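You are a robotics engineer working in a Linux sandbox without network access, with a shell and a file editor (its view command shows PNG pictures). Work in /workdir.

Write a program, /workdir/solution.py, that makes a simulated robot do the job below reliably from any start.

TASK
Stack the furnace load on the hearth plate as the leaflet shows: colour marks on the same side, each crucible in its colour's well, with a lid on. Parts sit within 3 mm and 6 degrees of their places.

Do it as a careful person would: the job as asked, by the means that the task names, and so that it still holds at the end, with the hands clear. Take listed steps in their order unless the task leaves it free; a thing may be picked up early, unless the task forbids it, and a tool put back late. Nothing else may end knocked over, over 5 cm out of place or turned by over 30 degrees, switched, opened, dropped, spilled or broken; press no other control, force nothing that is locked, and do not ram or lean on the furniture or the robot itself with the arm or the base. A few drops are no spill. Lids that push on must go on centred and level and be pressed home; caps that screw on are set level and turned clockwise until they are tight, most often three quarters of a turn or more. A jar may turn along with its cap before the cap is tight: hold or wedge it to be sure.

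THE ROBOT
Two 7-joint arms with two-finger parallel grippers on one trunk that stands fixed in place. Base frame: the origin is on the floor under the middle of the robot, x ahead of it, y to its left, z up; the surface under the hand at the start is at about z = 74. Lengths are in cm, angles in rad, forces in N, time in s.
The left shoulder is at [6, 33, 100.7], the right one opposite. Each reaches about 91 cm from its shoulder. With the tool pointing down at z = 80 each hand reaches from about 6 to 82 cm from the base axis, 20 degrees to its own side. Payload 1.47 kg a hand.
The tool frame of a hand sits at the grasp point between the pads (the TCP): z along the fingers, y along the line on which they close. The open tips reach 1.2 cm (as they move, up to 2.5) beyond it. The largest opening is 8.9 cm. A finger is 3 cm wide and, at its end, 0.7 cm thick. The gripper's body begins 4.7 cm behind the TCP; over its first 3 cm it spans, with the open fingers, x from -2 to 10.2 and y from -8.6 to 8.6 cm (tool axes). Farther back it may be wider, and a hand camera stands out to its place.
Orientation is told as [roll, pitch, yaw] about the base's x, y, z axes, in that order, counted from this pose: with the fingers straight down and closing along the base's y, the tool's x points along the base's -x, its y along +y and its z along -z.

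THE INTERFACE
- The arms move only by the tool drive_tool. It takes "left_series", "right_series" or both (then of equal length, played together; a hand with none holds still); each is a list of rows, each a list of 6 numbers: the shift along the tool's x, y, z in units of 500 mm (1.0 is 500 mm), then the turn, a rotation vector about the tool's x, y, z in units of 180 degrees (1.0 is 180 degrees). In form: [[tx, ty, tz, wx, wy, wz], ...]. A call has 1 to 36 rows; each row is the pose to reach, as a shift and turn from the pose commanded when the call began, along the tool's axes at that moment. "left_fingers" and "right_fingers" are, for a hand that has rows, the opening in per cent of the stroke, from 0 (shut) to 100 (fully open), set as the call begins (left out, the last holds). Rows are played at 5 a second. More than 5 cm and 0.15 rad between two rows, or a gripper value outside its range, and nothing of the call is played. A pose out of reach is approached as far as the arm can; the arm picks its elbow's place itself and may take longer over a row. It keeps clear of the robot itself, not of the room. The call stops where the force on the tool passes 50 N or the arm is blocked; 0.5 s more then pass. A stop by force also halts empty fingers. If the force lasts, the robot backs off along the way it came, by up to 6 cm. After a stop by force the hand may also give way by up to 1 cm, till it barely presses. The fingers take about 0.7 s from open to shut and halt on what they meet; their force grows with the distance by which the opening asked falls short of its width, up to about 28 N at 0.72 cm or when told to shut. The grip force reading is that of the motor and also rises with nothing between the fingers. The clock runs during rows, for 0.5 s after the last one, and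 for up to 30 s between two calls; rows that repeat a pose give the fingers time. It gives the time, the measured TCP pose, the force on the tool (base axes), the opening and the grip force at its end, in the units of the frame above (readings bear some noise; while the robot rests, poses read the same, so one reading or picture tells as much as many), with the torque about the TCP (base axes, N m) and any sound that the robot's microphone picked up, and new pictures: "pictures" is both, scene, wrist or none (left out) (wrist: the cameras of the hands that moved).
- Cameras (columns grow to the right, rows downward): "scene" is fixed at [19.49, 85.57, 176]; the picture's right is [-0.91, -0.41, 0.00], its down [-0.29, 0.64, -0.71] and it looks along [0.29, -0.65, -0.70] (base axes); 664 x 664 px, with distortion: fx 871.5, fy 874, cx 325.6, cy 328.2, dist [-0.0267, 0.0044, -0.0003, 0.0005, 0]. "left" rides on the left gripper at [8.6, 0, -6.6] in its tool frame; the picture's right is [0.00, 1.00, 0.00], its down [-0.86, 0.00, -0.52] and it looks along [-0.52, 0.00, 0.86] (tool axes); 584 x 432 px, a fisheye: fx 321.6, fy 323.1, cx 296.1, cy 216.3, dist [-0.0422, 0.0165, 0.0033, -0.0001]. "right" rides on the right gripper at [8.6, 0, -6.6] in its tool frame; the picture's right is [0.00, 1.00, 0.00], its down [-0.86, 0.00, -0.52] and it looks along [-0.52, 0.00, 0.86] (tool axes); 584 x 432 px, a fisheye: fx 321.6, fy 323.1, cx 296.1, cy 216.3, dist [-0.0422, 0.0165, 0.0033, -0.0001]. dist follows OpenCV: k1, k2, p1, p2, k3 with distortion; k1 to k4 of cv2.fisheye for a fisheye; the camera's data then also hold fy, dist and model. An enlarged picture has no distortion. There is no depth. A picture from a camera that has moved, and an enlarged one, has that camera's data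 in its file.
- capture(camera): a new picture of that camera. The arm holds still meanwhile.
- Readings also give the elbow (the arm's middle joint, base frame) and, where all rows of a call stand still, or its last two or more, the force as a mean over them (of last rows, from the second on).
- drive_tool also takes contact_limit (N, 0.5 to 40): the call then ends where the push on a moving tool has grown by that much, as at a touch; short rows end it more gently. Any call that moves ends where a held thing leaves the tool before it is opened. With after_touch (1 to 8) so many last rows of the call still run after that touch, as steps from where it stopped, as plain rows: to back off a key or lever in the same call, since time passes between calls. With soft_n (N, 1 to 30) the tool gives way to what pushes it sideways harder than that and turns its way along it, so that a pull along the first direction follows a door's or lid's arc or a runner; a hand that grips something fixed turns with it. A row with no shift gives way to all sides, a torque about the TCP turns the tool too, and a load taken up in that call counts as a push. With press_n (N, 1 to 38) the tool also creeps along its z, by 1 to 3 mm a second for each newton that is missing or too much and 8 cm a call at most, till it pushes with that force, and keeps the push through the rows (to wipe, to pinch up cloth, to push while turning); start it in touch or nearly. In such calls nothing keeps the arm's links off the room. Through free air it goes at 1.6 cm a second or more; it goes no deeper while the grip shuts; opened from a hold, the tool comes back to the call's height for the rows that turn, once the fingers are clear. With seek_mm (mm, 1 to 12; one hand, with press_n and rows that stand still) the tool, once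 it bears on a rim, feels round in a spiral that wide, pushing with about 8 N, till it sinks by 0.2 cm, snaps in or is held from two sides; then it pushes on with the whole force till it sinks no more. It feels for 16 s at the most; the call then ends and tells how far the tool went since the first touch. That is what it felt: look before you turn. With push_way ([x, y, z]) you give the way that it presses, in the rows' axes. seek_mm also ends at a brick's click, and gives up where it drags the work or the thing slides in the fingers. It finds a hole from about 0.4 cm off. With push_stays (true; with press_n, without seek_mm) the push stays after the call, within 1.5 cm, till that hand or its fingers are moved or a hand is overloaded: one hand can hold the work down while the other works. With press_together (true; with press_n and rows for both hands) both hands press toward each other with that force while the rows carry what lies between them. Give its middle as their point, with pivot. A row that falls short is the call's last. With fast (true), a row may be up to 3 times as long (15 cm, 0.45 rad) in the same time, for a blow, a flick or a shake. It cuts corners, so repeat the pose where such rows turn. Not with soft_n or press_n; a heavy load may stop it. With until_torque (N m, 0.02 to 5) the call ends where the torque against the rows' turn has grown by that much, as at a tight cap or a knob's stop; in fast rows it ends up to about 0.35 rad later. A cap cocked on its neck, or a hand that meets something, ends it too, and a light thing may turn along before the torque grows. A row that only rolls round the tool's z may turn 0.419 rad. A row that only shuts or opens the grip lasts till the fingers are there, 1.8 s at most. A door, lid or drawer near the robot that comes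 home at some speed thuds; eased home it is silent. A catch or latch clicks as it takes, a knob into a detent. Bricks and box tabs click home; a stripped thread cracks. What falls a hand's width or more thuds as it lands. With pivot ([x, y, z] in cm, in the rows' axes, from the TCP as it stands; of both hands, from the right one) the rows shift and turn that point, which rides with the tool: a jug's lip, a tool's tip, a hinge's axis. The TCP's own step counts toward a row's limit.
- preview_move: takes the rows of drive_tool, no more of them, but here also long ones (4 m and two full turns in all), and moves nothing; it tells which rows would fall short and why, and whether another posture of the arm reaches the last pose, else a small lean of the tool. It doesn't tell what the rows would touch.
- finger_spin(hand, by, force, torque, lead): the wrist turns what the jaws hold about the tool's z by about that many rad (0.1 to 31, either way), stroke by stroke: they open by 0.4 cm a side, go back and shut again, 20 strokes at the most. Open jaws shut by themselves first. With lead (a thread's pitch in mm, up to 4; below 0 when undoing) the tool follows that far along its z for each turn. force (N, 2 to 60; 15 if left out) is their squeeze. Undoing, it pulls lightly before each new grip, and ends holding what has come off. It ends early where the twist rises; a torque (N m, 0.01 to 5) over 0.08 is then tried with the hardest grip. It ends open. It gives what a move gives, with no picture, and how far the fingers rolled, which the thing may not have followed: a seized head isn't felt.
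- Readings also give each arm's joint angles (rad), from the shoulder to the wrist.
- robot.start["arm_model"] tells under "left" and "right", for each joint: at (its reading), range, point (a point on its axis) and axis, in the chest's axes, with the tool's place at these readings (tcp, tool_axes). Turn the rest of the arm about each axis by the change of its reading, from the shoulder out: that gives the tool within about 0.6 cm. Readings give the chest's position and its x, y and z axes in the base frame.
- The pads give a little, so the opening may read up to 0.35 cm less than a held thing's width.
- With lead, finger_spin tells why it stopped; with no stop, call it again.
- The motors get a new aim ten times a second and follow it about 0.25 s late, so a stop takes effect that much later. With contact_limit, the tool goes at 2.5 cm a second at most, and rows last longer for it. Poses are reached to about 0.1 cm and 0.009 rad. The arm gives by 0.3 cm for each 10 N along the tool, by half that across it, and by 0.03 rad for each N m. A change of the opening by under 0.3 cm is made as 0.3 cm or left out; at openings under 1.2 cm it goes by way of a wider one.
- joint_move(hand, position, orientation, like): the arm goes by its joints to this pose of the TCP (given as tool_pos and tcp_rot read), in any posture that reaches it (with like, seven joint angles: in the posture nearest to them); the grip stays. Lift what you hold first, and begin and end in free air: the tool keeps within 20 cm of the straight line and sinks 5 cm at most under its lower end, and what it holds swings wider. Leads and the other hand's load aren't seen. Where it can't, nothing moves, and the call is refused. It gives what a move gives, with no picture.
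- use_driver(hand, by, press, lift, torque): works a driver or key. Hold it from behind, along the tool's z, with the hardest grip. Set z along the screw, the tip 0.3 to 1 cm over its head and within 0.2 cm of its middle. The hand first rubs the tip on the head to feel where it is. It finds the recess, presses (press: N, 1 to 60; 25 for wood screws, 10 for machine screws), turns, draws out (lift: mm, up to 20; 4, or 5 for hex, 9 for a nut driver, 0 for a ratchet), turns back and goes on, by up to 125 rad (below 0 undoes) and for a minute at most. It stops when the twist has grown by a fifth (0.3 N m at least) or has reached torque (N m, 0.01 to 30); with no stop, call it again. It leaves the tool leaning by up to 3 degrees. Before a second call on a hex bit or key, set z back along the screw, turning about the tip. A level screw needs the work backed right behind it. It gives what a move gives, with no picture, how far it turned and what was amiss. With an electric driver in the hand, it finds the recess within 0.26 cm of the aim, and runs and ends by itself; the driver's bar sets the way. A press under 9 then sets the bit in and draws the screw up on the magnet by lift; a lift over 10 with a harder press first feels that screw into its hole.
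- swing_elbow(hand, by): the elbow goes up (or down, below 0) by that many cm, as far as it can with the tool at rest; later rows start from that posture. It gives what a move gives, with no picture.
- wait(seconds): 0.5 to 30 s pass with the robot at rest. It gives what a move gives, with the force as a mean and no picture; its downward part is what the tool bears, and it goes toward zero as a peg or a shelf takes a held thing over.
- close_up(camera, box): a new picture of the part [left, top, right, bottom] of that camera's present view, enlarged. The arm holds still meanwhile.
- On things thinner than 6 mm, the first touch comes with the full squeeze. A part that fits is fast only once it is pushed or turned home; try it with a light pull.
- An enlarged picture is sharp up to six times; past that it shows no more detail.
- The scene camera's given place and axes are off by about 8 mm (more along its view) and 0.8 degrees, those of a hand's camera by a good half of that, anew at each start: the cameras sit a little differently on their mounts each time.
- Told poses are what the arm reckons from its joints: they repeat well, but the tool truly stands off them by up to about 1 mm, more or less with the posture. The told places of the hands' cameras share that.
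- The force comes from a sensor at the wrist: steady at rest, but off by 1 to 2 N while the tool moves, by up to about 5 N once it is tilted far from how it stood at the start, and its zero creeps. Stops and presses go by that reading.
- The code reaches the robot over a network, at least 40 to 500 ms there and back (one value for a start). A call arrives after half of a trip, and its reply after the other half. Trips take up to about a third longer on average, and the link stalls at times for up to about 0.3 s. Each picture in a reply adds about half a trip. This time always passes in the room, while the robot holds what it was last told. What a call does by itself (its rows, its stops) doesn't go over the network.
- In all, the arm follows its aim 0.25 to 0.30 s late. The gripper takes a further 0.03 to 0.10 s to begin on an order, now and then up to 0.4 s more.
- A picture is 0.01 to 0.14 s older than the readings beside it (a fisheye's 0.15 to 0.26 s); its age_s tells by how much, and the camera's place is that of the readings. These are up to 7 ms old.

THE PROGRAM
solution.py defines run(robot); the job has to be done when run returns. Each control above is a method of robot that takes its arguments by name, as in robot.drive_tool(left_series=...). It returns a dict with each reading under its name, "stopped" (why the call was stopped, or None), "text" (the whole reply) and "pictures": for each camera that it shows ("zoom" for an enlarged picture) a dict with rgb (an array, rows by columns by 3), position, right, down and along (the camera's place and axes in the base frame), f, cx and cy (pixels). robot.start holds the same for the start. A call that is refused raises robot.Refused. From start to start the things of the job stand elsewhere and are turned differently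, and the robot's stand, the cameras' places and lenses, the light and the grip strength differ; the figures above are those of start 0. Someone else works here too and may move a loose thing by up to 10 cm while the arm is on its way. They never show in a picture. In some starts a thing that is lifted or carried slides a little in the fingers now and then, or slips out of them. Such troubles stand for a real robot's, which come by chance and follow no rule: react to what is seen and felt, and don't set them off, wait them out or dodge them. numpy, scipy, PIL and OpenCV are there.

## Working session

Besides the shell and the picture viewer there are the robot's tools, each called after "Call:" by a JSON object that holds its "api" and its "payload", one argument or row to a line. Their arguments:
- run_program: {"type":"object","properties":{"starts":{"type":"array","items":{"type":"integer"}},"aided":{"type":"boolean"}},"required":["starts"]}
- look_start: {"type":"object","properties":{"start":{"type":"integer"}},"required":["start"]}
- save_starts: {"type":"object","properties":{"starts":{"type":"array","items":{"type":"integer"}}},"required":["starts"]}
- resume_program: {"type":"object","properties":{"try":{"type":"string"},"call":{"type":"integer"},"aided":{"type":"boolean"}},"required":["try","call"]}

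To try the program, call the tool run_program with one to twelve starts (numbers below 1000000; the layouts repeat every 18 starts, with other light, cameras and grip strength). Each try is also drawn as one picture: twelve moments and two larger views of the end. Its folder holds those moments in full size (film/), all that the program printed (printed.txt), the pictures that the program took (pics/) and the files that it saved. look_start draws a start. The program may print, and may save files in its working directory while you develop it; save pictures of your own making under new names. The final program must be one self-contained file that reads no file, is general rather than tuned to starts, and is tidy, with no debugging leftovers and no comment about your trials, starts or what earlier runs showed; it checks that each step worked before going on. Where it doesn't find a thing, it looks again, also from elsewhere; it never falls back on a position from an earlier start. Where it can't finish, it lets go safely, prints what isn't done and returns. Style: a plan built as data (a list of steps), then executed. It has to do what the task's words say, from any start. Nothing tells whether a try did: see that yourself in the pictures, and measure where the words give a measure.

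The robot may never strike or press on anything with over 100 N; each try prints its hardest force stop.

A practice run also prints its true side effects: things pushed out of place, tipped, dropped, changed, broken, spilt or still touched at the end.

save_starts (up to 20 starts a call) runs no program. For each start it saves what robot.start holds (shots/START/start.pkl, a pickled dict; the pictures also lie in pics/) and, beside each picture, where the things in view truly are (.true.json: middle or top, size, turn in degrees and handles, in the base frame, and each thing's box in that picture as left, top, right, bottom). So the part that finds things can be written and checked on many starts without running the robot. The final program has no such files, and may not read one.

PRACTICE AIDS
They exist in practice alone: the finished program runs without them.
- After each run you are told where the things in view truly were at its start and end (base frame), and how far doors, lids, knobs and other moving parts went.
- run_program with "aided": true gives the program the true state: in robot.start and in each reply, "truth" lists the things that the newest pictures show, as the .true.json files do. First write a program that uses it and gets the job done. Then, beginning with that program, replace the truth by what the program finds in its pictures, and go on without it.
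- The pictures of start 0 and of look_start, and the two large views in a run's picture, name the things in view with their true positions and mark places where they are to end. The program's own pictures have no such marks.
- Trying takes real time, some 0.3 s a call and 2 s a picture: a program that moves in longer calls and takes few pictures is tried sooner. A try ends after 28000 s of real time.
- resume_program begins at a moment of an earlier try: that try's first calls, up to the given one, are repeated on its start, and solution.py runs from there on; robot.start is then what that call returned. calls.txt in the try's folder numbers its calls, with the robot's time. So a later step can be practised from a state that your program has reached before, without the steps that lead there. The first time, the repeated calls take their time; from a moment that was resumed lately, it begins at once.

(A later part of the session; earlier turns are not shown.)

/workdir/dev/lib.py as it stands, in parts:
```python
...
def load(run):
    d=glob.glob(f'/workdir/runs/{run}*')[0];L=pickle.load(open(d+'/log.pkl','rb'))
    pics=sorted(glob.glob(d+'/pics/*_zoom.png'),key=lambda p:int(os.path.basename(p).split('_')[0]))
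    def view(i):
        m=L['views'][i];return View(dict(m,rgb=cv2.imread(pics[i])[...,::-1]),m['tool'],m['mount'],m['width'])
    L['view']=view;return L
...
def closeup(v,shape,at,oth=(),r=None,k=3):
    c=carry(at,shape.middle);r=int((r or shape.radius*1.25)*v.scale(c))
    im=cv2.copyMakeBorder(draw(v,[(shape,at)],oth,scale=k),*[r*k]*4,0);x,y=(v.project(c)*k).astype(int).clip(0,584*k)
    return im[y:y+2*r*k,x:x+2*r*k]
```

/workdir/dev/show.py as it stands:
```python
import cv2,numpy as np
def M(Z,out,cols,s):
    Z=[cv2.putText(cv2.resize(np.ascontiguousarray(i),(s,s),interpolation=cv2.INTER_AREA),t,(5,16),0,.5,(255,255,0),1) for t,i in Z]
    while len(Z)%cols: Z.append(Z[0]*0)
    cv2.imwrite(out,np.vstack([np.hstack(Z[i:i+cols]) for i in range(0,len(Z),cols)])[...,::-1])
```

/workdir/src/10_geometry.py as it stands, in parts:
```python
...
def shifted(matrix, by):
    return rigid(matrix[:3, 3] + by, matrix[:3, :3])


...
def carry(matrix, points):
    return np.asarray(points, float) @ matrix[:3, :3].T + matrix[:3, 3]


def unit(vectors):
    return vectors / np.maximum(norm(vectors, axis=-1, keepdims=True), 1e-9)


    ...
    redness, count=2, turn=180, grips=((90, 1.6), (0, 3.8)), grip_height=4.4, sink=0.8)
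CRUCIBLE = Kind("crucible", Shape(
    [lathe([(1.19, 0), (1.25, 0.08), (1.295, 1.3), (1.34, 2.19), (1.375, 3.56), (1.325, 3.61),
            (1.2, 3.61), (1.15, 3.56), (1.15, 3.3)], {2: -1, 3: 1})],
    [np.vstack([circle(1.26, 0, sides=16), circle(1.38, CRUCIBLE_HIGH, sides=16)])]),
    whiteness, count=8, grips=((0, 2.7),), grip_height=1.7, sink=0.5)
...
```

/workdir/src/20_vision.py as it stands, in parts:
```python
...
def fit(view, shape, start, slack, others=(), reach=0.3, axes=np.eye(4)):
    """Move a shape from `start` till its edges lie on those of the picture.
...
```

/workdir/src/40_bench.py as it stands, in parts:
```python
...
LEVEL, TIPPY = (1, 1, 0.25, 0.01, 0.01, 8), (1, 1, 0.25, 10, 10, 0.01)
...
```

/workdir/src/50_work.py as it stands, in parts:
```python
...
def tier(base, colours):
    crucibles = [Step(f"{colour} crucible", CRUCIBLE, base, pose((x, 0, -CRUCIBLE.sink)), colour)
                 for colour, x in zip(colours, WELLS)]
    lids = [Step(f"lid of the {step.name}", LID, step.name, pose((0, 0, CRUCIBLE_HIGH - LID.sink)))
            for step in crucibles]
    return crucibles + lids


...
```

View /workdir/runs/010_start3/film.png

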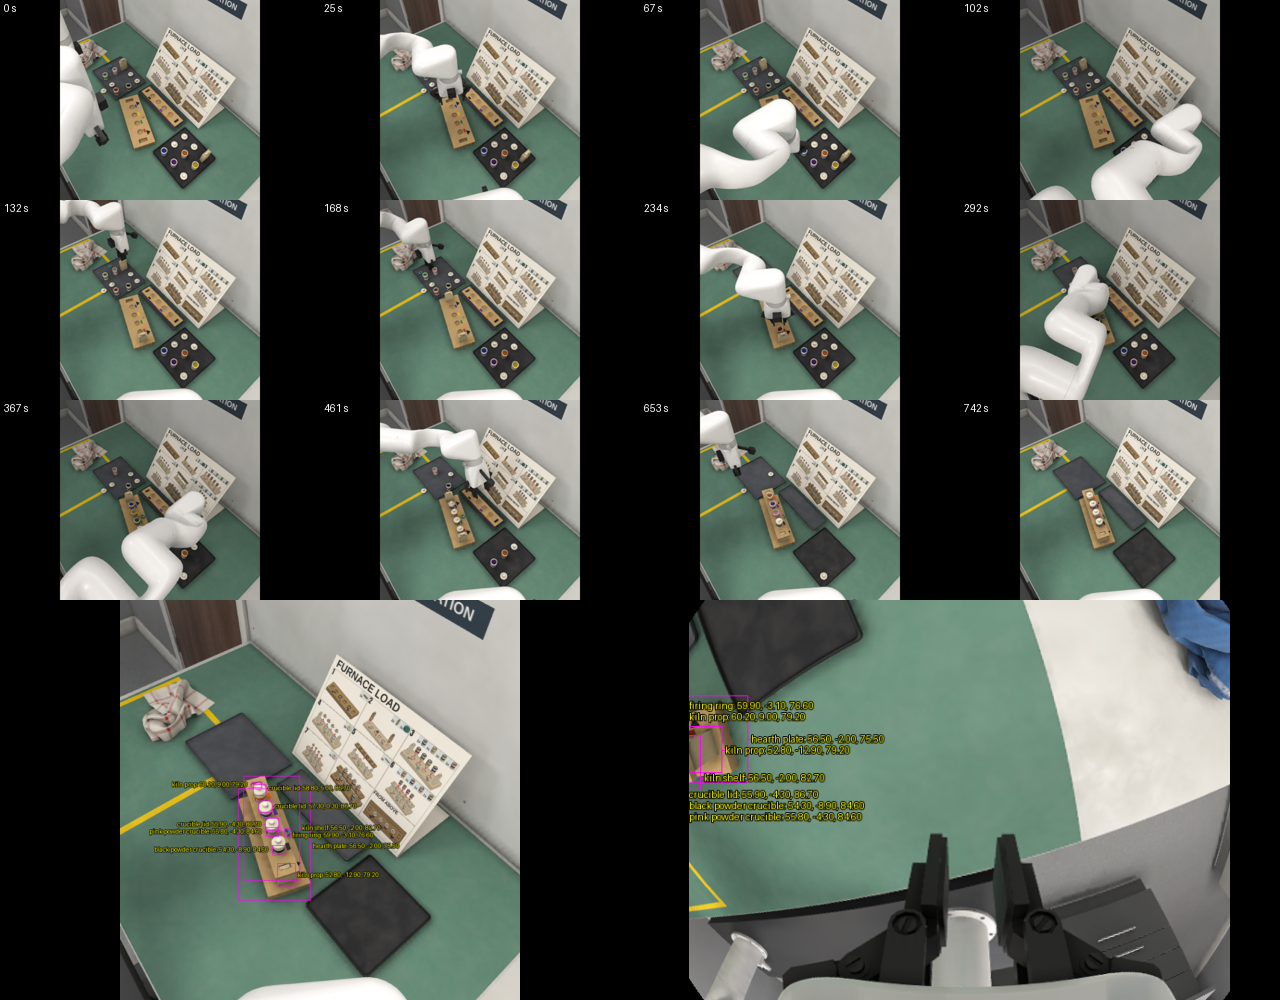

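```bash
cd /workdir; for s in 0 2 3; do echo "--- $s"; grep -E "^   short" runs/010_start$s/out.txt | awk '{printf "%s ", $0; print ""}' | sed 's/   short //; s/lid of the /L-/; s/ crucible//' | tr '\n' ';'; echo; grep -E "!!|refresh|stopped" runs/010_start$s/out.txt | tail -n +4 | cut -c1-200; done; tail -20 runs/010_start12/out.txt | cut -c1-200; cat runs/010_start3/printed.txt | head -20; ls runs/010_start3
```

```text
--- 0
first prop [ 0.08 -0.05  0.78] ;second prop [-0.01  0.    0.17] ;firing ring [-0.08  0.01 -0.02] ;red [ 0.08 -0.03  0.04] ;green [ 0.06 -0.03  0.04] ;yellow [-0.    0.07  0.02] ;blue [-0.01 -0.03 -0.16] ;L-red [ 0.02  0.02 -0.08] ;L-green [ 0.09 -0.03 -0.06] ;L-yellow [-0.01  0.02 -0.11] ;L-blue [-0.02  0.03 -0.09] ;shelf [ 0.04  0.   -0.08] ;black [-0.04 -0.03 -0.13] ;pink [ 0.08 -0.08  0.09] ;purple [0.06 0.02 0.23] ;orange [ 0.01 -0.    0.23] ;L-black [ 0.01 -0.06 -0.04] ;L-pink [ 0.05 -0.03 -0.03] ;L-purple [ 0.05 -0.01 -0.11] ;L-orange [ 0.05  0.01 -0.1 ] ;
 109.0   v14 refresh gone new lid(53.9,14.2,t0)
 138.4   c55 left {'press_n': 8, 'seek_mm': 3} [56.74, 8.18, 82.37] w 1.6 F [0.1, -0.1, 0.4] stopped in row 3 (left hand): it sank and bears again, or is held from two sides; the commanded pose is now
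 180.9   v25 refresh gone new lid(62.4,50.4,t9)
--- 2
first prop [0.06 0.04 0.12] ;second prop [ 0.05 -0.02  0.15] ;firing ring [-0.08 -0.03  0.46] ;red [ 0.07 -0.03  0.08] ;green [-0.    0.05  0.07] ;yellow [-0.03 -0.04 -0.15] ;blue [0.1  0.01 0.06] ;L-red [ 0.05 -0.06 -0.08] ;L-green [ 0.02  0.03 -0.11] ;L-yellow [ 0.01  0.05 -0.08] ;L-blue [ 0.05  0.07 -0.03] ;shelf [-0.   -0.08 -0.02] ;black [-0.01  0.04  0.02] ;pink [ 0.09 -0.06  0.04] ;purple [-0.01  0.02 -0.1 ] ;orange [0.   0.07 0.31] ;L-black [ 0.04 -0.03 -0.07] ;L-pink [ 0.05  0.   -0.11] ;L-purple [ 0.08  0.04 -0.11] ;L-orange [ 0.04  0.02 -0.07] ;
 117.9   v14 refresh gone green(52.9,26.3,t8) new
 287.8   v35 refresh gone new green(52.9,26.2,t8)
 295.8   v36 refresh gone green(58.7,22.9,t0) green(52.9,26.2,t8) new green(53.3,26.4,t0)
 302.8   v37 refresh gone new black(58.4,22.8,t5)
 313.5 !! do the part is not between the fingers
 318.3   v40 refresh gone green(53.3,26.4,t0) new green(47.7,24.1,t0)
 329.6   v41 refresh gone black(58.1,23.1,t10) new black(58.8,22.9,t0)
 748.8   c328 right {'press_n': 8, 'seek_mm': 3} [59.66, -3.34, 86.97] w 2.69 F [0.4, -0.3, 1.7] stopped in row 3 (right hand): it sank and bears again, or is held from two sides; the commanded pose i
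--- 3
first prop [0.01 0.08 0.16] ;second prop [-0.01  0.    0.1 ] ;firing ring [ 0.1   0.02 -0.03] ;red [ 0.05 -0.02  0.04] ;green [-0.01 -0.03 -0.17] ;yellow [ 0.02 -0.01  0.06] ;blue [0.02 0.02 0.09] ;L-red [ 0.03  0.02 -0.1 ] ;L-green [ 0.03  0.02 -0.07] ;L-yellow [ 0.05 -0.03 -0.06] ;L-blue [ 0.06 -0.05 -0.05] ;shelf [ 0.   -0.02 -0.01] ;black [-0.02  0.03 -0.19] ;pink [ 0.03 -0.04 -0.01] ;purple [0.06 0.01 0.02] ;orange [ 0.06  0.05 -0.  ] ;L-black [ 0.06  0.   -0.1 ] ;L-pink [ 0.02  0.02 -0.09] ;L-purple [-0.01 -0.02 -0.07] ;L-orange [-0.02  0.06 -0.06] ;
 167.6 !! do the part is not between the fingers
 171.2   v26 refresh gone ring(64.9,36.9,t0) new ring(58.1,35.9,t0)
 176.7   v27 refresh gone new lid(55.2,50.7,t0)
 399.1 !! do the fingers met something on the way down
 649.5 !! do the fingers met something on the way down
 664.5   c346 left {'left_fingers': 0.0} [53.08, 23.71, 77.79] w 1.21 F [0.0, -0.1, -0.4] stopped in row 3 (left hand): the held thing left the tool; the commanded pose is now the measured one 
             ~~~^^^^^^^^^^^^^^^
  File "solution.py", line 1074, in do
    grasp = self.approach(step)
  File "solution.py", line 993, in approach
    self.bench.refresh(hand.look(WIDE if thing.kind is SHELF else MEDIUM), near, 14)
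    ~~~~~~~~~~~~~~~~~~^^^^^^^^^^^^^^^^^^^^^^^^^^^^^^^^^^^^^^^^^^^^^^^^^^^^^^^^^^^^^^
  File "solution.py", line 1155, in _refresh
    old = list(s.loose); _ref(s, view, *a, **k)
                         ~~~~^^^^^^^^^^^^^^^^^^
  File "solution.py", line 779, in refresh
    self.discover(view, kind, middle, span)
    ~~~~~~~~~~~~~^^^^^^^^^^^^^^^^^^^^^^^^^^
  File "solution.py", line 748, in discover
    matches = scan(view, kind, self.rests(kind), np.r_[middle[:2], self.table], span, step)
  File "solution.py", line 479, in scan
    slopes = cv2.remap(field, pixels.astype(np.float32), None, cv2.INTER_LINEAR)
cv2.error: OpenCV(4.12.0) /io/opencv/modules/imgproc/src/imgwarp.cpp:1703: error: (-215:Assertion failed) !_map1.empty() in function 'remap'


 177.1 cpu 53.894910155
Trouble: the part is not between the fingers
Trouble: the fingers met something on the way down
Trouble: the fingers met something on the way down
calls.txt
film
film.png
log.pkl
out.txt
pics
printed.txt
solution.py
```

```bash
cd /workdir; sed -n 158,215p runs/010_start3/out.txt | grep -v -E "sight_load|sight_base" | cut -c1-200
```

```text
 352.9   c178 right {'contact_limit': 4} [54.36, -8.75, 82.15] w 1.17 F [0.4, 0.1, 2.8]  
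   short lid of the red crucible [ 0.03  0.02 -0.1 ]
 354.3   c179 right {'right_fingers': 22.134831460674157} [54.34, -8.79, 82.09] w 2.0 F [0.2, -0.3, 3.2]  
 355.6     v56 check lid [54.31 -8.83 78.55|41.5 -3.2 1.3] d [ 0.01 -0.05 -0.01] tool [ 0.01 -0.    8.44] s0.98 sh0.82
 355.6 == STEP lid of the green crucible
 355.6   grasp right [69.05 -22.91 74.53|-0.2 -0.0 -0.0] tool [15. -0. -0.] w 1.2 cost 1.6
 367.3   c184 right {'contact_limit': 4} [69.02, -22.91, 78.06] w 2.84 F [0.2, -0.2, -0.1]  
 367.3     v58 measure lid [69.08 -22.92 74.57|0.4 -0.0 0.0] d [0.04 0.05 0.15] tool [0.05 0.04 3.49] s1.00 sh0.84
 367.3     v58 measure lid [69.10 -22.92 74.58|-0.3 -0.4 0.2] d [0.06 0.06 0.16] tool [0.07 0.04 3.48] s0.98 sh0.84
 367.3     v58 measure lid [69.11 -22.91 74.59|0.4 -0.5 0.3] d [0.03 0.01 0.02] tool [0.07 0.03 3.47] s0.97 sh0.84
 370.1   c187 right {'right_fingers': 0.0} [69.05, -22.91, 78.21] w 1.17 F [0.1, -0.6, 1.0]  
 378.4   c192 right {'contact_limit': 4} [55.85, -4.19, 83.95] w 1.17 F [0.2, -0.1, -0.1]  
 381.9   c195 right {'contact_limit': 4} [55.85, -4.2, 82.28] w 1.17 F [0.0, -0.4, 3.4]  
   short lid of the green crucible [ 0.03  0.02 -0.07]
 383.4   c196 right {'right_fingers': 22.134831460674157} [55.83, -4.19, 82.09] w 1.96 F [0.3, 0.1, 0.9]  
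 384.6     v61 check lid [55.85 -4.12 78.63|26.2 -1.2 0.5] d [0.   0.01 0.18] tool [-0.01 -0.08  8.46] s0.89 sh1.00
 384.6 == STEP lid of the yellow crucible
 384.6   grasp left [52.93 23.57 73.98|-0.1 -0.0 0.0] tool [-15.  -0.   0.] w 1.2 cost 1.7
 399.1   c203 left {'contact_limit': 4} [53.0, 23.82, 77.7] w 2.88 F [-0.2, 0.0, -0.2] TOUCH 
 399.1 !! do the fingers met something on the way down
 399.1 == STEP lid of the yellow crucible
 399.1   grasp left [71.23 17.78 74.39|-0.0 -0.0 0.0] tool [-45.  -0.   0.] w 1.2 cost 1.7
 410.4   c207 left {'contact_limit': 4} [71.19, 17.98, 77.95] w 2.88 F [0.1, 0.2, 0.0]  
 410.4     v64 measure lid [71.22 17.95 74.54|-0.0 -0.0 -0.0] d [ 0.08 -0.06  0.16] tool [0.05 0.   3.41] s0.98 sh0.85
 410.4     v64 measure lid [71.24 17.93 74.56|-0.0 -0.3 -0.3] d [ 0.1  -0.08  0.18] tool [0.08 0.   3.39] s0.98 sh0.85
 410.4     v64 measure lid [71.25 17.92 74.57|-0.0 -0.4 -0.3] d [ 0.03 -0.02  0.02] tool [0.09 0.   3.38] s0.97 sh0.85
 413.2   c210 left {'left_fingers': 0.0} [71.29, 17.91, 78.17] w 1.17 F [0.2, 0.2, 0.4]  
 420.4   c214 left {'contact_limit': 4} [57.35, 0.27, 83.92] w 1.17 F [-0.1, 0.2, -0.4]  
 424.0   c217 left {'contact_limit': 4} [57.35, 0.25, 82.23] w 1.17 F [0.0, 0.5, 0.8] TOUCH 
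   short lid of the yellow crucible [ 0.05 -0.03 -0.06]
 425.5   c218 left {'left_fingers': 22.134831460674157} [57.35, 0.24, 82.24] w 1.96 F [0.0, 0.3, 0.2]  
 426.7     v67 check lid [57.17 0.34 78.39|11.1 -1.1 -1.5] d [-0.12  0.05 -0.23] tool [-0.23  0.02  8.81] s0.94 sh0.92
 426.7 == STEP lid of the blue crucible
 426.7   grasp left [58.75 24.34 74.47|-0.5 -0.0 -0.0] tool [-16.  -0.  -0.] w 1.2 cost 1.5
 437.1   c223 left {'contact_limit': 4} [58.76, 24.29, 77.96] w 2.84 F [0.2, -0.1, 0.0]  
 437.1     v69 measure lid [58.78 24.35 74.55|-0.2 -0.0 0.0] d [0.06 0.04 0.16] tool [-0.   -0.06  3.41] s0.97 sh0.84
 437.1     v69 measure lid [58.80 24.34 74.56|-0.5 -0.4 0.0] d [0.08 0.04 0.17] tool [ 0.02 -0.06  3.4 ] s0.97 sh0.86
 437.1     v69 measure lid [58.81 24.34 74.57|-0.2 -0.4 -0.0] d [ 0.02 -0.    0.02] tool [ 0.02 -0.06  3.39] s0.97 sh0.84
 439.9   c226 left {'left_fingers': 0.0} [58.81, 24.36, 78.06] w 1.17 F [-0.1, 0.2, -0.2]  
 446.9   c230 left {'contact_limit': 4} [58.82, 4.87, 83.87] w 1.17 F [-0.2, 0.0, -0.1]  
 450.6   c233 left {'contact_limit': 4} [58.89, 4.81, 82.16] w 1.17 F [0.1, 0.0, 0.5] TOUCH 
   short lid of the blue crucible [ 0.06 -0.05 -0.05]
 452.1   c234 left {'left_fingers': 22.134831460674157} [58.89, 4.81, 82.16] w 1.96 F [-0.2, 0.2, 0.1]  
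 453.3     v72 check lid [58.69 4.87 78.39|-3.0 -1.6 -0.9] d [-0.17  0.06 -0.25] tool [-0.21 -0.01  8.8 ] s0.96 sh0.95
 453.3 == STEP shelf
```

```bash
cd /workdir; grep -B9 -A4 "short firing" runs/010_start2/out.txt | cut -c1-330; echo; grep -B8 -A4 "short orange" runs/010_start2/out.txt | cut -c1-400; echo;  grep -B8 -A4 "short first" runs/010_start0/out.txt | cut -c1-400
```

```text
 198.5     v25 measure ring [64.92 41.89 74.63|-0.4 0.4 -0.1] d [0.02 0.06 0.09] tool [-0.01 -0.11  2.73] s0.98 sh1.00
 198.5     v25 measure ring [64.92 41.89 74.64|0.0 0.4 -0.2] d [-0.02 -0.01 -0.01] tool [-0.01 -0.11  2.72] s0.98 sh1.00
 202.6   c81 left {'left_fingers': 0.0} [65.05, 41.8, 77.4] w 1.92 F [0.1, -0.1, 0.4]  
 208.7     v26 sight_load ring [55.64 3.78 84.85|-43.1 -0.2 -0.2] d [-0.05  0.06 -0.04] tool [-0.17 -0.03  2.79] s0.88 sh0.68
 208.7     v26 sight_base plate [59.18 3.78 76.15|-88.2 -0.0 0.0] d [-0.09 -0.05 -0.03] tool [ 2.91 -1.72 11.5 ] s0.95 sh0.73
 213.4   c85 left {'contact_limit': 4} [55.8, 3.54, 80.69] w 1.92 F [0.0, -0.2, 0.0]  
 213.4     v27 sight_load ring [55.66 3.64 77.88|-43.1 0.3 -0.3] d [-0.02  0.02 -0.02] tool [-0.19 -0.03  2.81] s0.89 sh0.68
 213.4     v27 sight_base plate [59.25 3.80 76.19|-88.1 -0.0 -0.0] d [0.07 0.01 0.04] tool [ 2.9  -1.85  4.52] s0.80 sh0.39
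 217.8   c88 left {'contact_limit': 4} [55.79, 3.55, 79.46] w 1.92 F [-0.1, -0.2, -0.1] TOUCH 
   short firing ring [-0.08 -0.03  0.46]
 235.4   c89 left {'press_n': 8, 'seek_mm': 3} [55.99, 3.68, 78.87] w 1.92 F [-7.2, -0.4, 9.1]  the left tool went since the first touch: [0.16, 0.1, -0.58]
 237.9   c90 left {'left_fingers': 30.56179775280899} [55.97, 3.68, 78.87] w 2.72 F [0.0, 0.1, 0.0]  
 239.5     v28 check ring [55.84 3.75 76.10|-44.8 0.4 -0.4] d [-0.   -0.03  0.04] tool [-0.34  0.36  7.25] s0.85 sh0.78
 239.5 == STEP red crucible

 727.4     v97 measure crucible [64.48 -25.41 74.63|-0.4 0.2 -0.1] d [-0.01 -0.    0.  ] tool [-0.01 -0.01  4.19] s0.96 sh1.00
 731.3   c320 right {'right_fingers': 0.0} [64.52, -25.39, 78.79] w 2.69 F [0.4, -0.4, 0.9]  
 736.5     v98 sight_load crucible [59.50 -3.40 87.86|61.8 -1.0 0.2] d [-0.08 -0.08 -0.17] tool [-0.13 -0.03  4.34] s0.88 sh0.74
 736.5     v98 sight_base shelf [59.36 3.88 83.31|-88.2 0.1 0.1] d [0.01 0.04 0.06] tool [ 6.23 -3.59  8.89] s0.86 sh0.37
 740.0   c324 right {'contact_limit': 4} [59.69, -3.1, 88.58] w 2.69 F [0.3, -0.2, -0.3]  
 740.0     v99 sight_load crucible [59.56 -3.28 84.22|61.7 -0.3 0.2] d [-0.01 -0.01 -0.03] tool [-0.15 -0.03  4.37] s0.95 sh0.74
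 740.0     v99 sight_base shelf [59.38 3.90 83.33|-87.5 0.1 0.1] d [0.02 0.01 0.02] tool [ 6.1  -3.59  5.15] s0.66 sh0.17
 744.1   c327 right {'contact_limit': 4} [59.82, -3.02, 87.49] w 2.69 F [0.1, -0.5, 0.4] TOUCH 
   short orange crucible [0.   0.07 0.31]
 748.8   c328 right {'press_n': 8, 'seek_mm': 3} [59.66, -3.34, 86.97] w 2.69 F [0.4, -0.3, 1.7] stopped in row 3 (right hand): it sank and bears again, or is held from two sides; the commanded pose is now the measured one the right tool went since the first touch: [-0.2, -0.33, -0.51]
 750.6   c329 right {'right_fingers': 39.21348314606741} [59.66, -3.34, 86.98] w 3.49 F [0.3, -0.2, 0.2]  
 752.1     v100 check crucible [59.63 -3.39 82.85|62.9 0.0 -0.1] d [0.07 0.14 0.23] tool [ 0.09 -0.11  9.13] s0.94 sh0.82
 752.1 == STEP lid of the black crucible

 121.0     v16 measure prop [70.80 30.72 74.68|90.0 0.0 -0.0] d [0.   0.01 0.  ] tool [-0.03 -0.03  6.89] s0.97 sh1.00
 123.0   c47 left {'left_fingers': 0.0} [70.84, 30.71, 81.6] w 1.6 F [0.4, 0.0, 0.2]  
 127.6     v17 sight_load prop [56.51 8.21 83.90|86.9 -0.1 0.5] d [-0.04  0.01  0.01] tool [-0.08 -0.01  6.91] s0.98 sh0.78
 127.6     v17 sight_base plate [55.92 -3.35 76.18|-93.3 0.0 0.0] d [-0.    0.01  0.01] tool [-0.   11.56 14.63] s1.00 sh0.62
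 131.7   c51 left {'contact_limit': 4} [56.7, 8.24, 84.07] w 1.6 F [0.2, 0.2, -0.7]  
 131.7     v18 sight_load prop [56.66 8.24 77.16|86.8 0.1 -0.1] d [-0.02  0.01 -0.  ] tool [-0.1  -0.02  6.91] s0.98 sh0.78
 131.7     v18 sight_base plate [55.95 -3.38 76.20|-93.2 0.0 0.0] d [ 0.03 -0.03  0.02] tool [-0.17 11.61  7.91] s0.93 sh0.26
 135.0   c54 left {'contact_limit': 4} [56.73, 8.14, 83.1] w 1.6 F [0.1, 0.6, 0.2] TOUCH 
   short first prop [ 0.08 -0.05  0.78]
 138.4   c55 left {'press_n': 8, 'seek_mm': 3} [56.74, 8.18, 82.37] w 1.6 F [0.1, -0.1, 0.4] stopped in row 3 (left hand): it sank and bears again, or is held from two sides; the commanded pose is now the measured one the left tool went since the first touch: [0.02, 0.04, -0.7]
 140.0   c56 left {'left_fingers': 26.966292134831463} [56.74, 8.18, 82.36] w 2.43 F [0.3, -0.2, 0.2]  
 141.5     v19 check prop [56.72 8.18 75.50|86.9 0.1 -0.3] d [ 0.1  -0.04  0.05] tool [ 0.06 -0.04 11.89] s0.95 sh0.93
 141.5 == STEP second prop
```

```bash
cd /workdir/dev; cat > t20.py <<'E'
from lib import *
for run in ('010_start3','010_start2','010_start0'):
    L=load(run); last=None
    for f in L['fits']:
        if f['who'][0]=='measure' and f['who'][1]=='pick' and f['kind']=='crucible' and f['slack']==LEVEL: last=f
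        if f['who'][0]=='sight_load' and f['kind']=='crucible':
            v=L['view'](f['view']); s=''
            ray=unit(carry(f['start'],CRUCIBLE.shape.middle)-v.eye)
            for d in (-.3,-.15,0,.15,.3):
                g=fit(v,CRUCIBLE.shape,shifted(f['start'],ray*d),f['slack'],axes=f['axes'])
                t=(inv(v.tool)@g.pose)[:3,3]; s+=f' {t[0]:5.2f},{t[2]:.2f} s{g.support:.2f}'
            t=(inv(v.tool)@f['start'])[:3,3]
            print(run[-1],f['view'],f'start {t[0]:5.2f},{t[2]:.2f} |',s)
E
python t20.py
```

```text
3 34 start  0.03,4.20 |   0.02,4.19 s0.99  0.01,4.21 s0.99 -0.05,4.34 s0.84 -0.10,4.41 s0.94 -0.12,4.44 s0.96
3 35 start -0.05,4.34 |   0.02,4.20 s0.99  0.01,4.21 s0.99  0.00,4.22 s0.99 -0.10,4.43 s0.94 -0.12,4.45 s0.94
3 39 start -0.04,4.24 |  -0.03,4.23 s0.94 -0.04,4.24 s0.90 -0.10,4.38 s0.82 -0.14,4.44 s0.92 -0.16,4.47 s0.93
3 40 start -0.10,4.38 |  -0.04,4.24 s0.89 -0.12,4.42 s0.88 -0.14,4.45 s0.94 -0.16,4.47 s0.94 -0.18,4.49 s0.94
3 44 start -0.10,4.20 |  -0.07,4.15 s0.95 -0.09,4.16 s0.96 -0.10,4.18 s0.88 -0.19,4.38 s0.89 -0.21,4.41 s0.90
3 45 start -0.10,4.18 |  -0.07,4.15 s0.99 -0.08,4.17 s0.99 -0.10,4.18 s0.99 -0.10,4.19 s0.99 -0.21,4.40 s0.94
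3 49 start -0.77,4.45 |  -0.73,4.38 s0.92 -0.74,4.40 s0.93 -0.76,4.43 s0.93 -0.78,4.46 s0.92 -0.85,4.57 s0.87
3 50 start -0.76,4.43 |  -0.73,4.39 s0.99 -0.75,4.42 s0.97 -0.76,4.44 s0.97 -0.77,4.46 s0.98 -0.79,4.49 s0.99
3 80 start -0.05,4.23 |  -0.05,4.21 s0.97 -0.06,4.23 s0.96 -0.13,4.36 s0.82 -0.18,4.44 s0.93 -0.20,4.47 s0.95
3 81 start -0.13,4.36 |  -0.06,4.23 s0.98 -0.12,4.35 s0.84 -0.17,4.43 s0.93 -0.19,4.45 s0.95 -0.20,4.47 s0.97
3 85 start -0.06,4.21 |  -0.04,4.20 s0.97 -0.05,4.21 s0.97 -0.06,4.22 s0.96 -0.15,4.41 s0.91 -0.18,4.44 s0.91
3 86 start -0.06,4.22 |  -0.04,4.20 s1.00 -0.05,4.21 s1.00 -0.06,4.22 s1.00 -0.15,4.41 s0.91 -0.17,4.43 s0.93
3 90 start  0.04,4.26 |   0.05,4.25 s0.99  0.04,4.27 s1.00  0.03,4.28 s0.90 -0.06,4.48 s0.91 -0.08,4.51 s0.95
3 91 start  0.03,4.28 |   0.05,4.25 s1.00  0.04,4.27 s1.00  0.02,4.29 s0.88 -0.05,4.47 s0.90 -0.08,4.51 s0.95
3 95 start -0.07,4.22 |  -0.07,4.21 s0.98 -0.08,4.22 s0.98 -0.09,4.25 s0.87 -0.19,4.44 s0.92 -0.22,4.48 s0.93
3 96 start -0.09,4.25 |  -0.07,4.21 s0.99 -0.08,4.22 s0.99 -0.10,4.28 s0.88 -0.18,4.44 s0.91 -0.20,4.47 s0.96
2 31 start  0.00,4.17 |   0.00,4.13 s0.91 -0.01,4.15 s0.93 -0.02,4.16 s0.93 -0.03,4.17 s0.93 -0.04,4.19 s0.93
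2 32 start -0.02,4.16 |   0.01,4.12 s0.98  0.01,4.13 s0.98 -0.00,4.14 s0.98 -0.01,4.15 s0.98 -0.01,4.16 s0.98
2 43 start -0.26,4.36 |  -0.27,4.34 s0.97 -0.28,4.36 s0.97 -0.29,4.38 s0.97 -0.30,4.39 s0.97 -0.31,4.41 s0.96
2 44 start -0.29,4.38 |  -0.26,4.34 s0.98 -0.28,4.36 s0.98 -0.28,4.37 s0.98 -0.29,4.38 s0.98 -0.30,4.40 s0.98
2 48 start -0.02,4.15 |  -0.02,4.10 s0.96 -0.02,4.09 s0.85 -0.14,4.31 s0.88 -0.16,4.34 s0.92 -0.18,4.36 s0.90
2 49 start -0.14,4.31 |  -0.09,4.24 s0.82 -0.13,4.30 s0.93 -0.14,4.32 s0.95 -0.16,4.34 s0.96 -0.18,4.37 s0.97
2 53 start  0.01,4.11 |   0.04,4.06 s0.99  0.03,4.07 s0.99  0.03,4.08 s0.99  0.02,4.09 s0.99  0.01,4.10 s0.99
2 54 start  0.03,4.08 |   0.04,4.06 s0.98  0.03,4.07 s0.99  0.03,4.08 s0.99  0.02,4.09 s0.99  0.01,4.10 s0.99
2 83 start -0.39,4.41 |  -0.38,4.36 s0.96 -0.39,4.39 s0.96 -0.41,4.40 s0.95 -0.42,4.42 s0.92 -0.43,4.44 s0.91
2 84 start -0.41,4.40 |  -0.38,4.36 s0.98 -0.39,4.38 s0.98 -0.40,4.39 s0.98 -0.41,4.41 s0.98 -0.42,4.42 s0.98
2 88 start -0.03,4.17 |  -0.04,4.15 s0.95 -0.05,4.17 s0.95 -0.06,4.19 s0.96 -0.07,4.20 s0.96 -0.08,4.21 s0.96
2 89 start -0.06,4.19 |  -0.04,4.16 s0.96 -0.05,4.17 s0.96 -0.05,4.18 s0.96 -0.06,4.19 s0.96 -0.07,4.20 s0.96
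2 93 start  0.07,4.15 |   0.06,4.14 s0.99  0.05,4.16 s0.99 -0.01,4.26 s0.83 -0.06,4.36 s0.92 -0.08,4.38 s0.94
2 94 start -0.01,4.26 |   0.05,4.15 s0.99 -0.02,4.31 s0.89 -0.04,4.35 s0.93 -0.06,4.37 s0.97 -0.08,4.39 s0.98
2 98 start -0.03,4.17 |  -0.03,4.14 s0.97 -0.04,4.16 s0.97 -0.13,4.34 s0.88 -0.16,4.36 s0.91 -0.18,4.39 s0.96
2 99 start -0.13,4.34 |  -0.06,4.21 s0.86 -0.13,4.35 s0.87 -0.15,4.37 s0.95 -0.16,4.38 s0.96 -0.18,4.40 s0.96
0 32 start -0.02,4.24 |  -0.01,4.22 s0.95 -0.02,4.24 s0.95 -0.03,4.25 s0.95 -0.04,4.26 s0.95 -0.05,4.28 s0.95
0 33 start -0.03,4.25 |  -0.01,4.23 s1.00 -0.02,4.24 s1.00 -0.03,4.25 s1.00 -0.03,4.26 s1.00 -0.04,4.27 s1.00
0 37 start -0.03,4.20 |   0.01,4.13 s0.98  0.00,4.15 s0.97 -0.00,4.16 s0.96 -0.01,4.17 s0.96 -0.02,4.18 s0.95
0 38 start -0.00,4.16 |   0.01,4.15 s0.99 -0.00,4.16 s0.99 -0.01,4.17 s0.99 -0.01,4.18 s0.99 -0.02,4.19 s1.00
0 42 start -0.00,4.17 |   0.03,4.15 s0.95  0.02,4.17 s0.96  0.01,4.18 s0.96 -0.00,4.19 s0.97 -0.01,4.21 s0.95
0 43 start  0.01,4.18 |   0.02,4.17 s0.96  0.01,4.18 s0.97  0.01,4.19 s0.98 -0.08,4.37 s0.93 -0.10,4.39 s0.95
0 47 start  0.00,4.24 |  -0.03,4.25 s0.97 -0.04,4.24 s0.89 -0.14,4.44 s0.89 -0.16,4.47 s0.92 -0.17,4.49 s0.93
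0 48 start -0.14,4.44 |  -0.04,4.26 s0.99 -0.13,4.45 s0.91 -0.14,4.47 s0.96 -0.15,4.48 s0.97 -0.17,4.49 s0.98
0 77 start -0.02,4.22 |  -0.01,4.21 s0.96 -0.02,4.22 s0.97 -0.06,4.31 s0.84 -0.13,4.44 s0.91 -0.15,4.47 s0.92
0 78 start -0.06,4.31 |  -0.01,4.22 s0.98 -0.01,4.22 s0.86 -0.10,4.42 s0.92 -0.13,4.45 s0.95 -0.14,4.47 s0.96
0 82 start -0.03,4.29 |  -0.01,4.25 s0.95 -0.03,4.27 s0.95 -0.04,4.29 s0.95 -0.05,4.30 s0.95 -0.16,4.52 s0.92
0 83 start -0.04,4.29 |  -0.02,4.26 s0.98 -0.03,4.28 s0.99 -0.03,4.29 s0.99 -0.04,4.30 s0.99 -0.05,4.31 s0.99
0 87 start -0.04,4.27 |  -0.05,4.26 s0.95 -0.06,4.30 s0.84 -0.13,4.45 s0.80 -0.16,4.48 s0.87 -0.17,4.50 s0.90
0 88 start -0.13,4.45 |  -0.11,4.43 s0.84 -0.13,4.46 s0.87 -0.15,4.48 s0.90 -0.16,4.50 s0.90 -0.18,4.51 s0.93
0 92 start -0.01,4.21 |  -0.01,4.22 s0.95 -0.02,4.22 s0.85 -0.11,4.41 s0.87 -0.13,4.45 s0.95 -0.15,4.47 s0.96
0 93 start -0.11,4.41 |  -0.07,4.37 s0.84 -0.10,4.42 s0.91 -0.11,4.44 s0.94 -0.13,4.45 s0.94 -0.14,4.47 s0.95
```

```bash
cd /workdir/dev; cat > t21.py <<'E'
from lib import *
out=[]
for run,n in (('010_start3',34),('010_start0',88)):
    L=load(run)
    f=[f for f in L['fits'] if f['who'][0]=='sight_load' and f['view']==n][0]
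    v=L['view'](n)
    ray=unit(carry(f['start'],CRUCIBLE.shape.middle)-v.eye)
    for d in (-.6,.3):
        g=fit(v,CRUCIBLE.shape,shifted(f['start'],ray*d),f['slack'],axes=f['axes'])
        out.append(closeup(v,CRUCIBLE.shape,g.pose,k=3))
M(out,'a.png',4,380)
E
python t21.py; cat show.py | head -20
```

```text
import cv2,numpy as np
def M(Z,out,cols,s):
    Z=[cv2.putText(cv2.resize(np.ascontiguousarray(i),(s,s),interpolation=cv2.INTER_AREA),t,(5,16),0,.5,(255,255,0),1) for t,i in Z]
    while len(Z)%cols: Z.append(Z[0]*0)
    cv2.imwrite(out,np.vstack([np.hstack(Z[i:i+cols]) for i in range(0,len(Z),cols)])[...,::-1])Traceback (most recent call last):
  File "/workdir/dev/t21.py", line 11, in <module>
    M(out,'a.png',4,380)
    ~^^^^^^^^^^^^^^^^^^^
  File "/workdir/dev/show.py", line 3, in M
    Z=[cv2.putText(cv2.resize(np.ascontiguousarray(i),(s,s),interpolation=cv2.INTER_AREA),t,(5,16),0,.5,(255,255,0),1) for t,i in Z]
                                                                                                                           ^^^
ValueError: too many values to unpack (expected 2)
```

View /workdir/v/a.png

```text
The path /workdir/v/a.png does not exist. Please provide a valid path.
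```

```bash
cd /workdir/dev; cat >> lib.py <<'E'
def MM(Z,cols=4,s=380,out='a'):
    M([z if isinstance(z,tuple) else ('',z) for z in Z],f'/workdir/v/{out}.png',cols,s)
E
sed -i "s/^M(out,'a.png',4,380)/MM(out)/" t21.py; python t21.py
```

```text
(no output)
```

View /workdir/v/a.png

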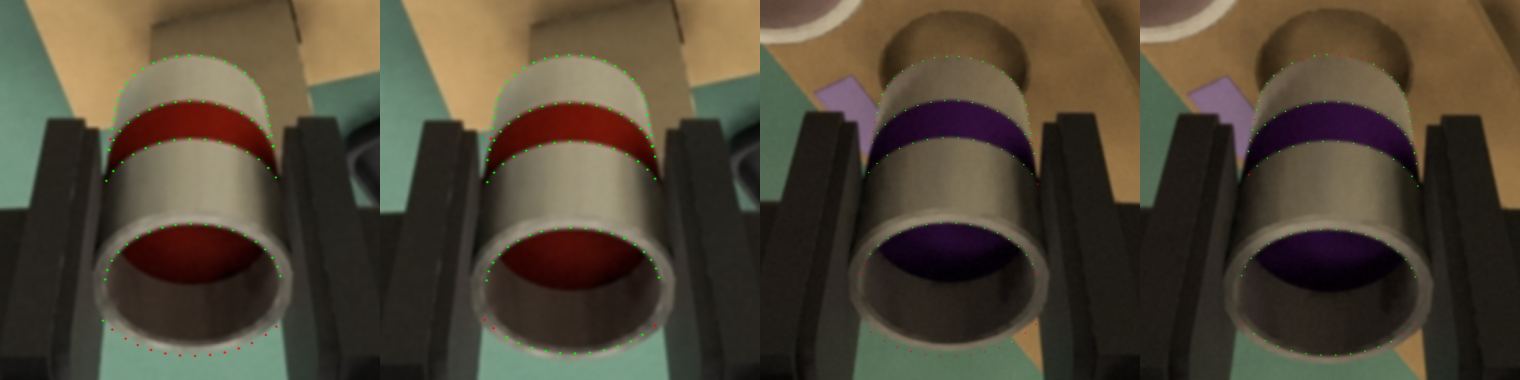

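```bash
cd /workdir; sed -i 's/(1.15, 3.3)\], {2: -1, 3: 1})\]/(1.15, 3.3)], {2: -1, 3: 1, 7: -1})]/' src/10_geometry.py; cd dev; sed -i 's/for d in (-.3,-.15,0,.15,.3)/for d in (-.15,0,.15,.3)/' t20.py; python t20.py | awk 'NR%2==0'
```

```text
3 35 start -0.05,4.34 |   0.00,4.23 s0.99 -0.01,4.24 s0.99 -0.01,4.25 s0.99 -0.02,4.25 s0.99
3 40 start -0.10,4.38 |  -0.06,4.27 s0.99 -0.07,4.28 s0.99 -0.07,4.29 s0.99 -0.08,4.29 s0.98
3 45 start -0.10,4.18 |  -0.09,4.18 s0.99 -0.10,4.19 s0.99 -0.11,4.20 s1.00 -0.11,4.20 s1.00
3 50 start -0.76,4.43 |  -0.77,4.46 s0.98 -0.78,4.47 s0.98 -0.79,4.49 s1.00 -0.80,4.50 s1.00
3 81 start -0.13,4.36 |  -0.08,4.25 s0.98 -0.08,4.26 s0.98 -0.09,4.26 s0.98 -0.10,4.27 s0.98
3 86 start -0.06,4.22 |  -0.06,4.22 s1.00 -0.06,4.23 s1.00 -0.07,4.24 s1.00 -0.08,4.24 s1.00
3 91 start  0.03,4.28 |   0.03,4.29 s0.99  0.02,4.30 s0.99  0.01,4.31 s0.99  0.01,4.31 s0.99
3 96 start -0.09,4.25 |  -0.09,4.24 s1.00 -0.09,4.25 s1.00 -0.10,4.26 s1.00 -0.11,4.27 s1.00
2 32 start -0.02,4.16 |  -0.01,4.15 s0.98 -0.01,4.16 s0.98 -0.02,4.17 s0.98 -0.03,4.18 s0.98
2 44 start -0.29,4.38 |  -0.29,4.38 s0.98 -0.29,4.39 s0.97 -0.30,4.40 s0.98 -0.31,4.41 s0.98
2 49 start -0.14,4.31 |  -0.05,4.14 s0.99 -0.06,4.15 s0.99 -0.06,4.15 s0.98 -0.07,4.16 s0.97
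2 54 start  0.03,4.08 |   0.02,4.09 s0.99  0.01,4.10 s0.99  0.01,4.11 s0.99  0.00,4.11 s0.99
2 84 start -0.41,4.40 |  -0.39,4.39 s0.97 -0.40,4.40 s0.97 -0.41,4.41 s0.97 -0.41,4.42 s0.97
2 89 start -0.06,4.19 |  -0.05,4.18 s0.96 -0.06,4.19 s0.96 -0.07,4.20 s0.97 -0.07,4.20 s0.97
2 94 start -0.01,4.26 |   0.04,4.18 s1.00  0.03,4.18 s0.99  0.02,4.19 s0.98  0.02,4.20 s0.98
2 99 start -0.13,4.34 |  -0.06,4.18 s0.99 -0.07,4.19 s0.99 -0.07,4.20 s0.99 -0.08,4.20 s0.98
0 33 start -0.03,4.25 |  -0.03,4.26 s1.00 -0.04,4.26 s1.00 -0.04,4.27 s1.00 -0.05,4.28 s1.00
0 38 start -0.00,4.16 |  -0.01,4.18 s0.99 -0.01,4.18 s0.99 -0.02,4.19 s0.99 -0.02,4.19 s1.00
0 43 start  0.01,4.18 |   0.00,4.20 s0.99 -0.00,4.20 s0.99 -0.01,4.21 s0.99 -0.01,4.22 s0.99
0 48 start -0.14,4.44 |  -0.05,4.28 s0.98 -0.06,4.29 s1.00 -0.07,4.29 s0.99 -0.07,4.30 s0.99
0 78 start -0.06,4.31 |  -0.03,4.24 s0.97 -0.03,4.25 s0.97 -0.04,4.26 s0.97 -0.04,4.26 s0.98
0 83 start -0.04,4.29 |  -0.03,4.29 s0.99 -0.04,4.30 s0.99 -0.05,4.31 s0.99 -0.05,4.32 s0.99
0 88 start -0.13,4.45 |  -0.07,4.30 s0.97 -0.07,4.30 s0.96 -0.08,4.31 s0.96 -0.09,4.32 s0.96
0 93 start -0.11,4.41 |  -0.03,4.26 s0.96 -0.04,4.26 s0.96 -0.04,4.27 s0.97 -0.05,4.29 s0.96
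```

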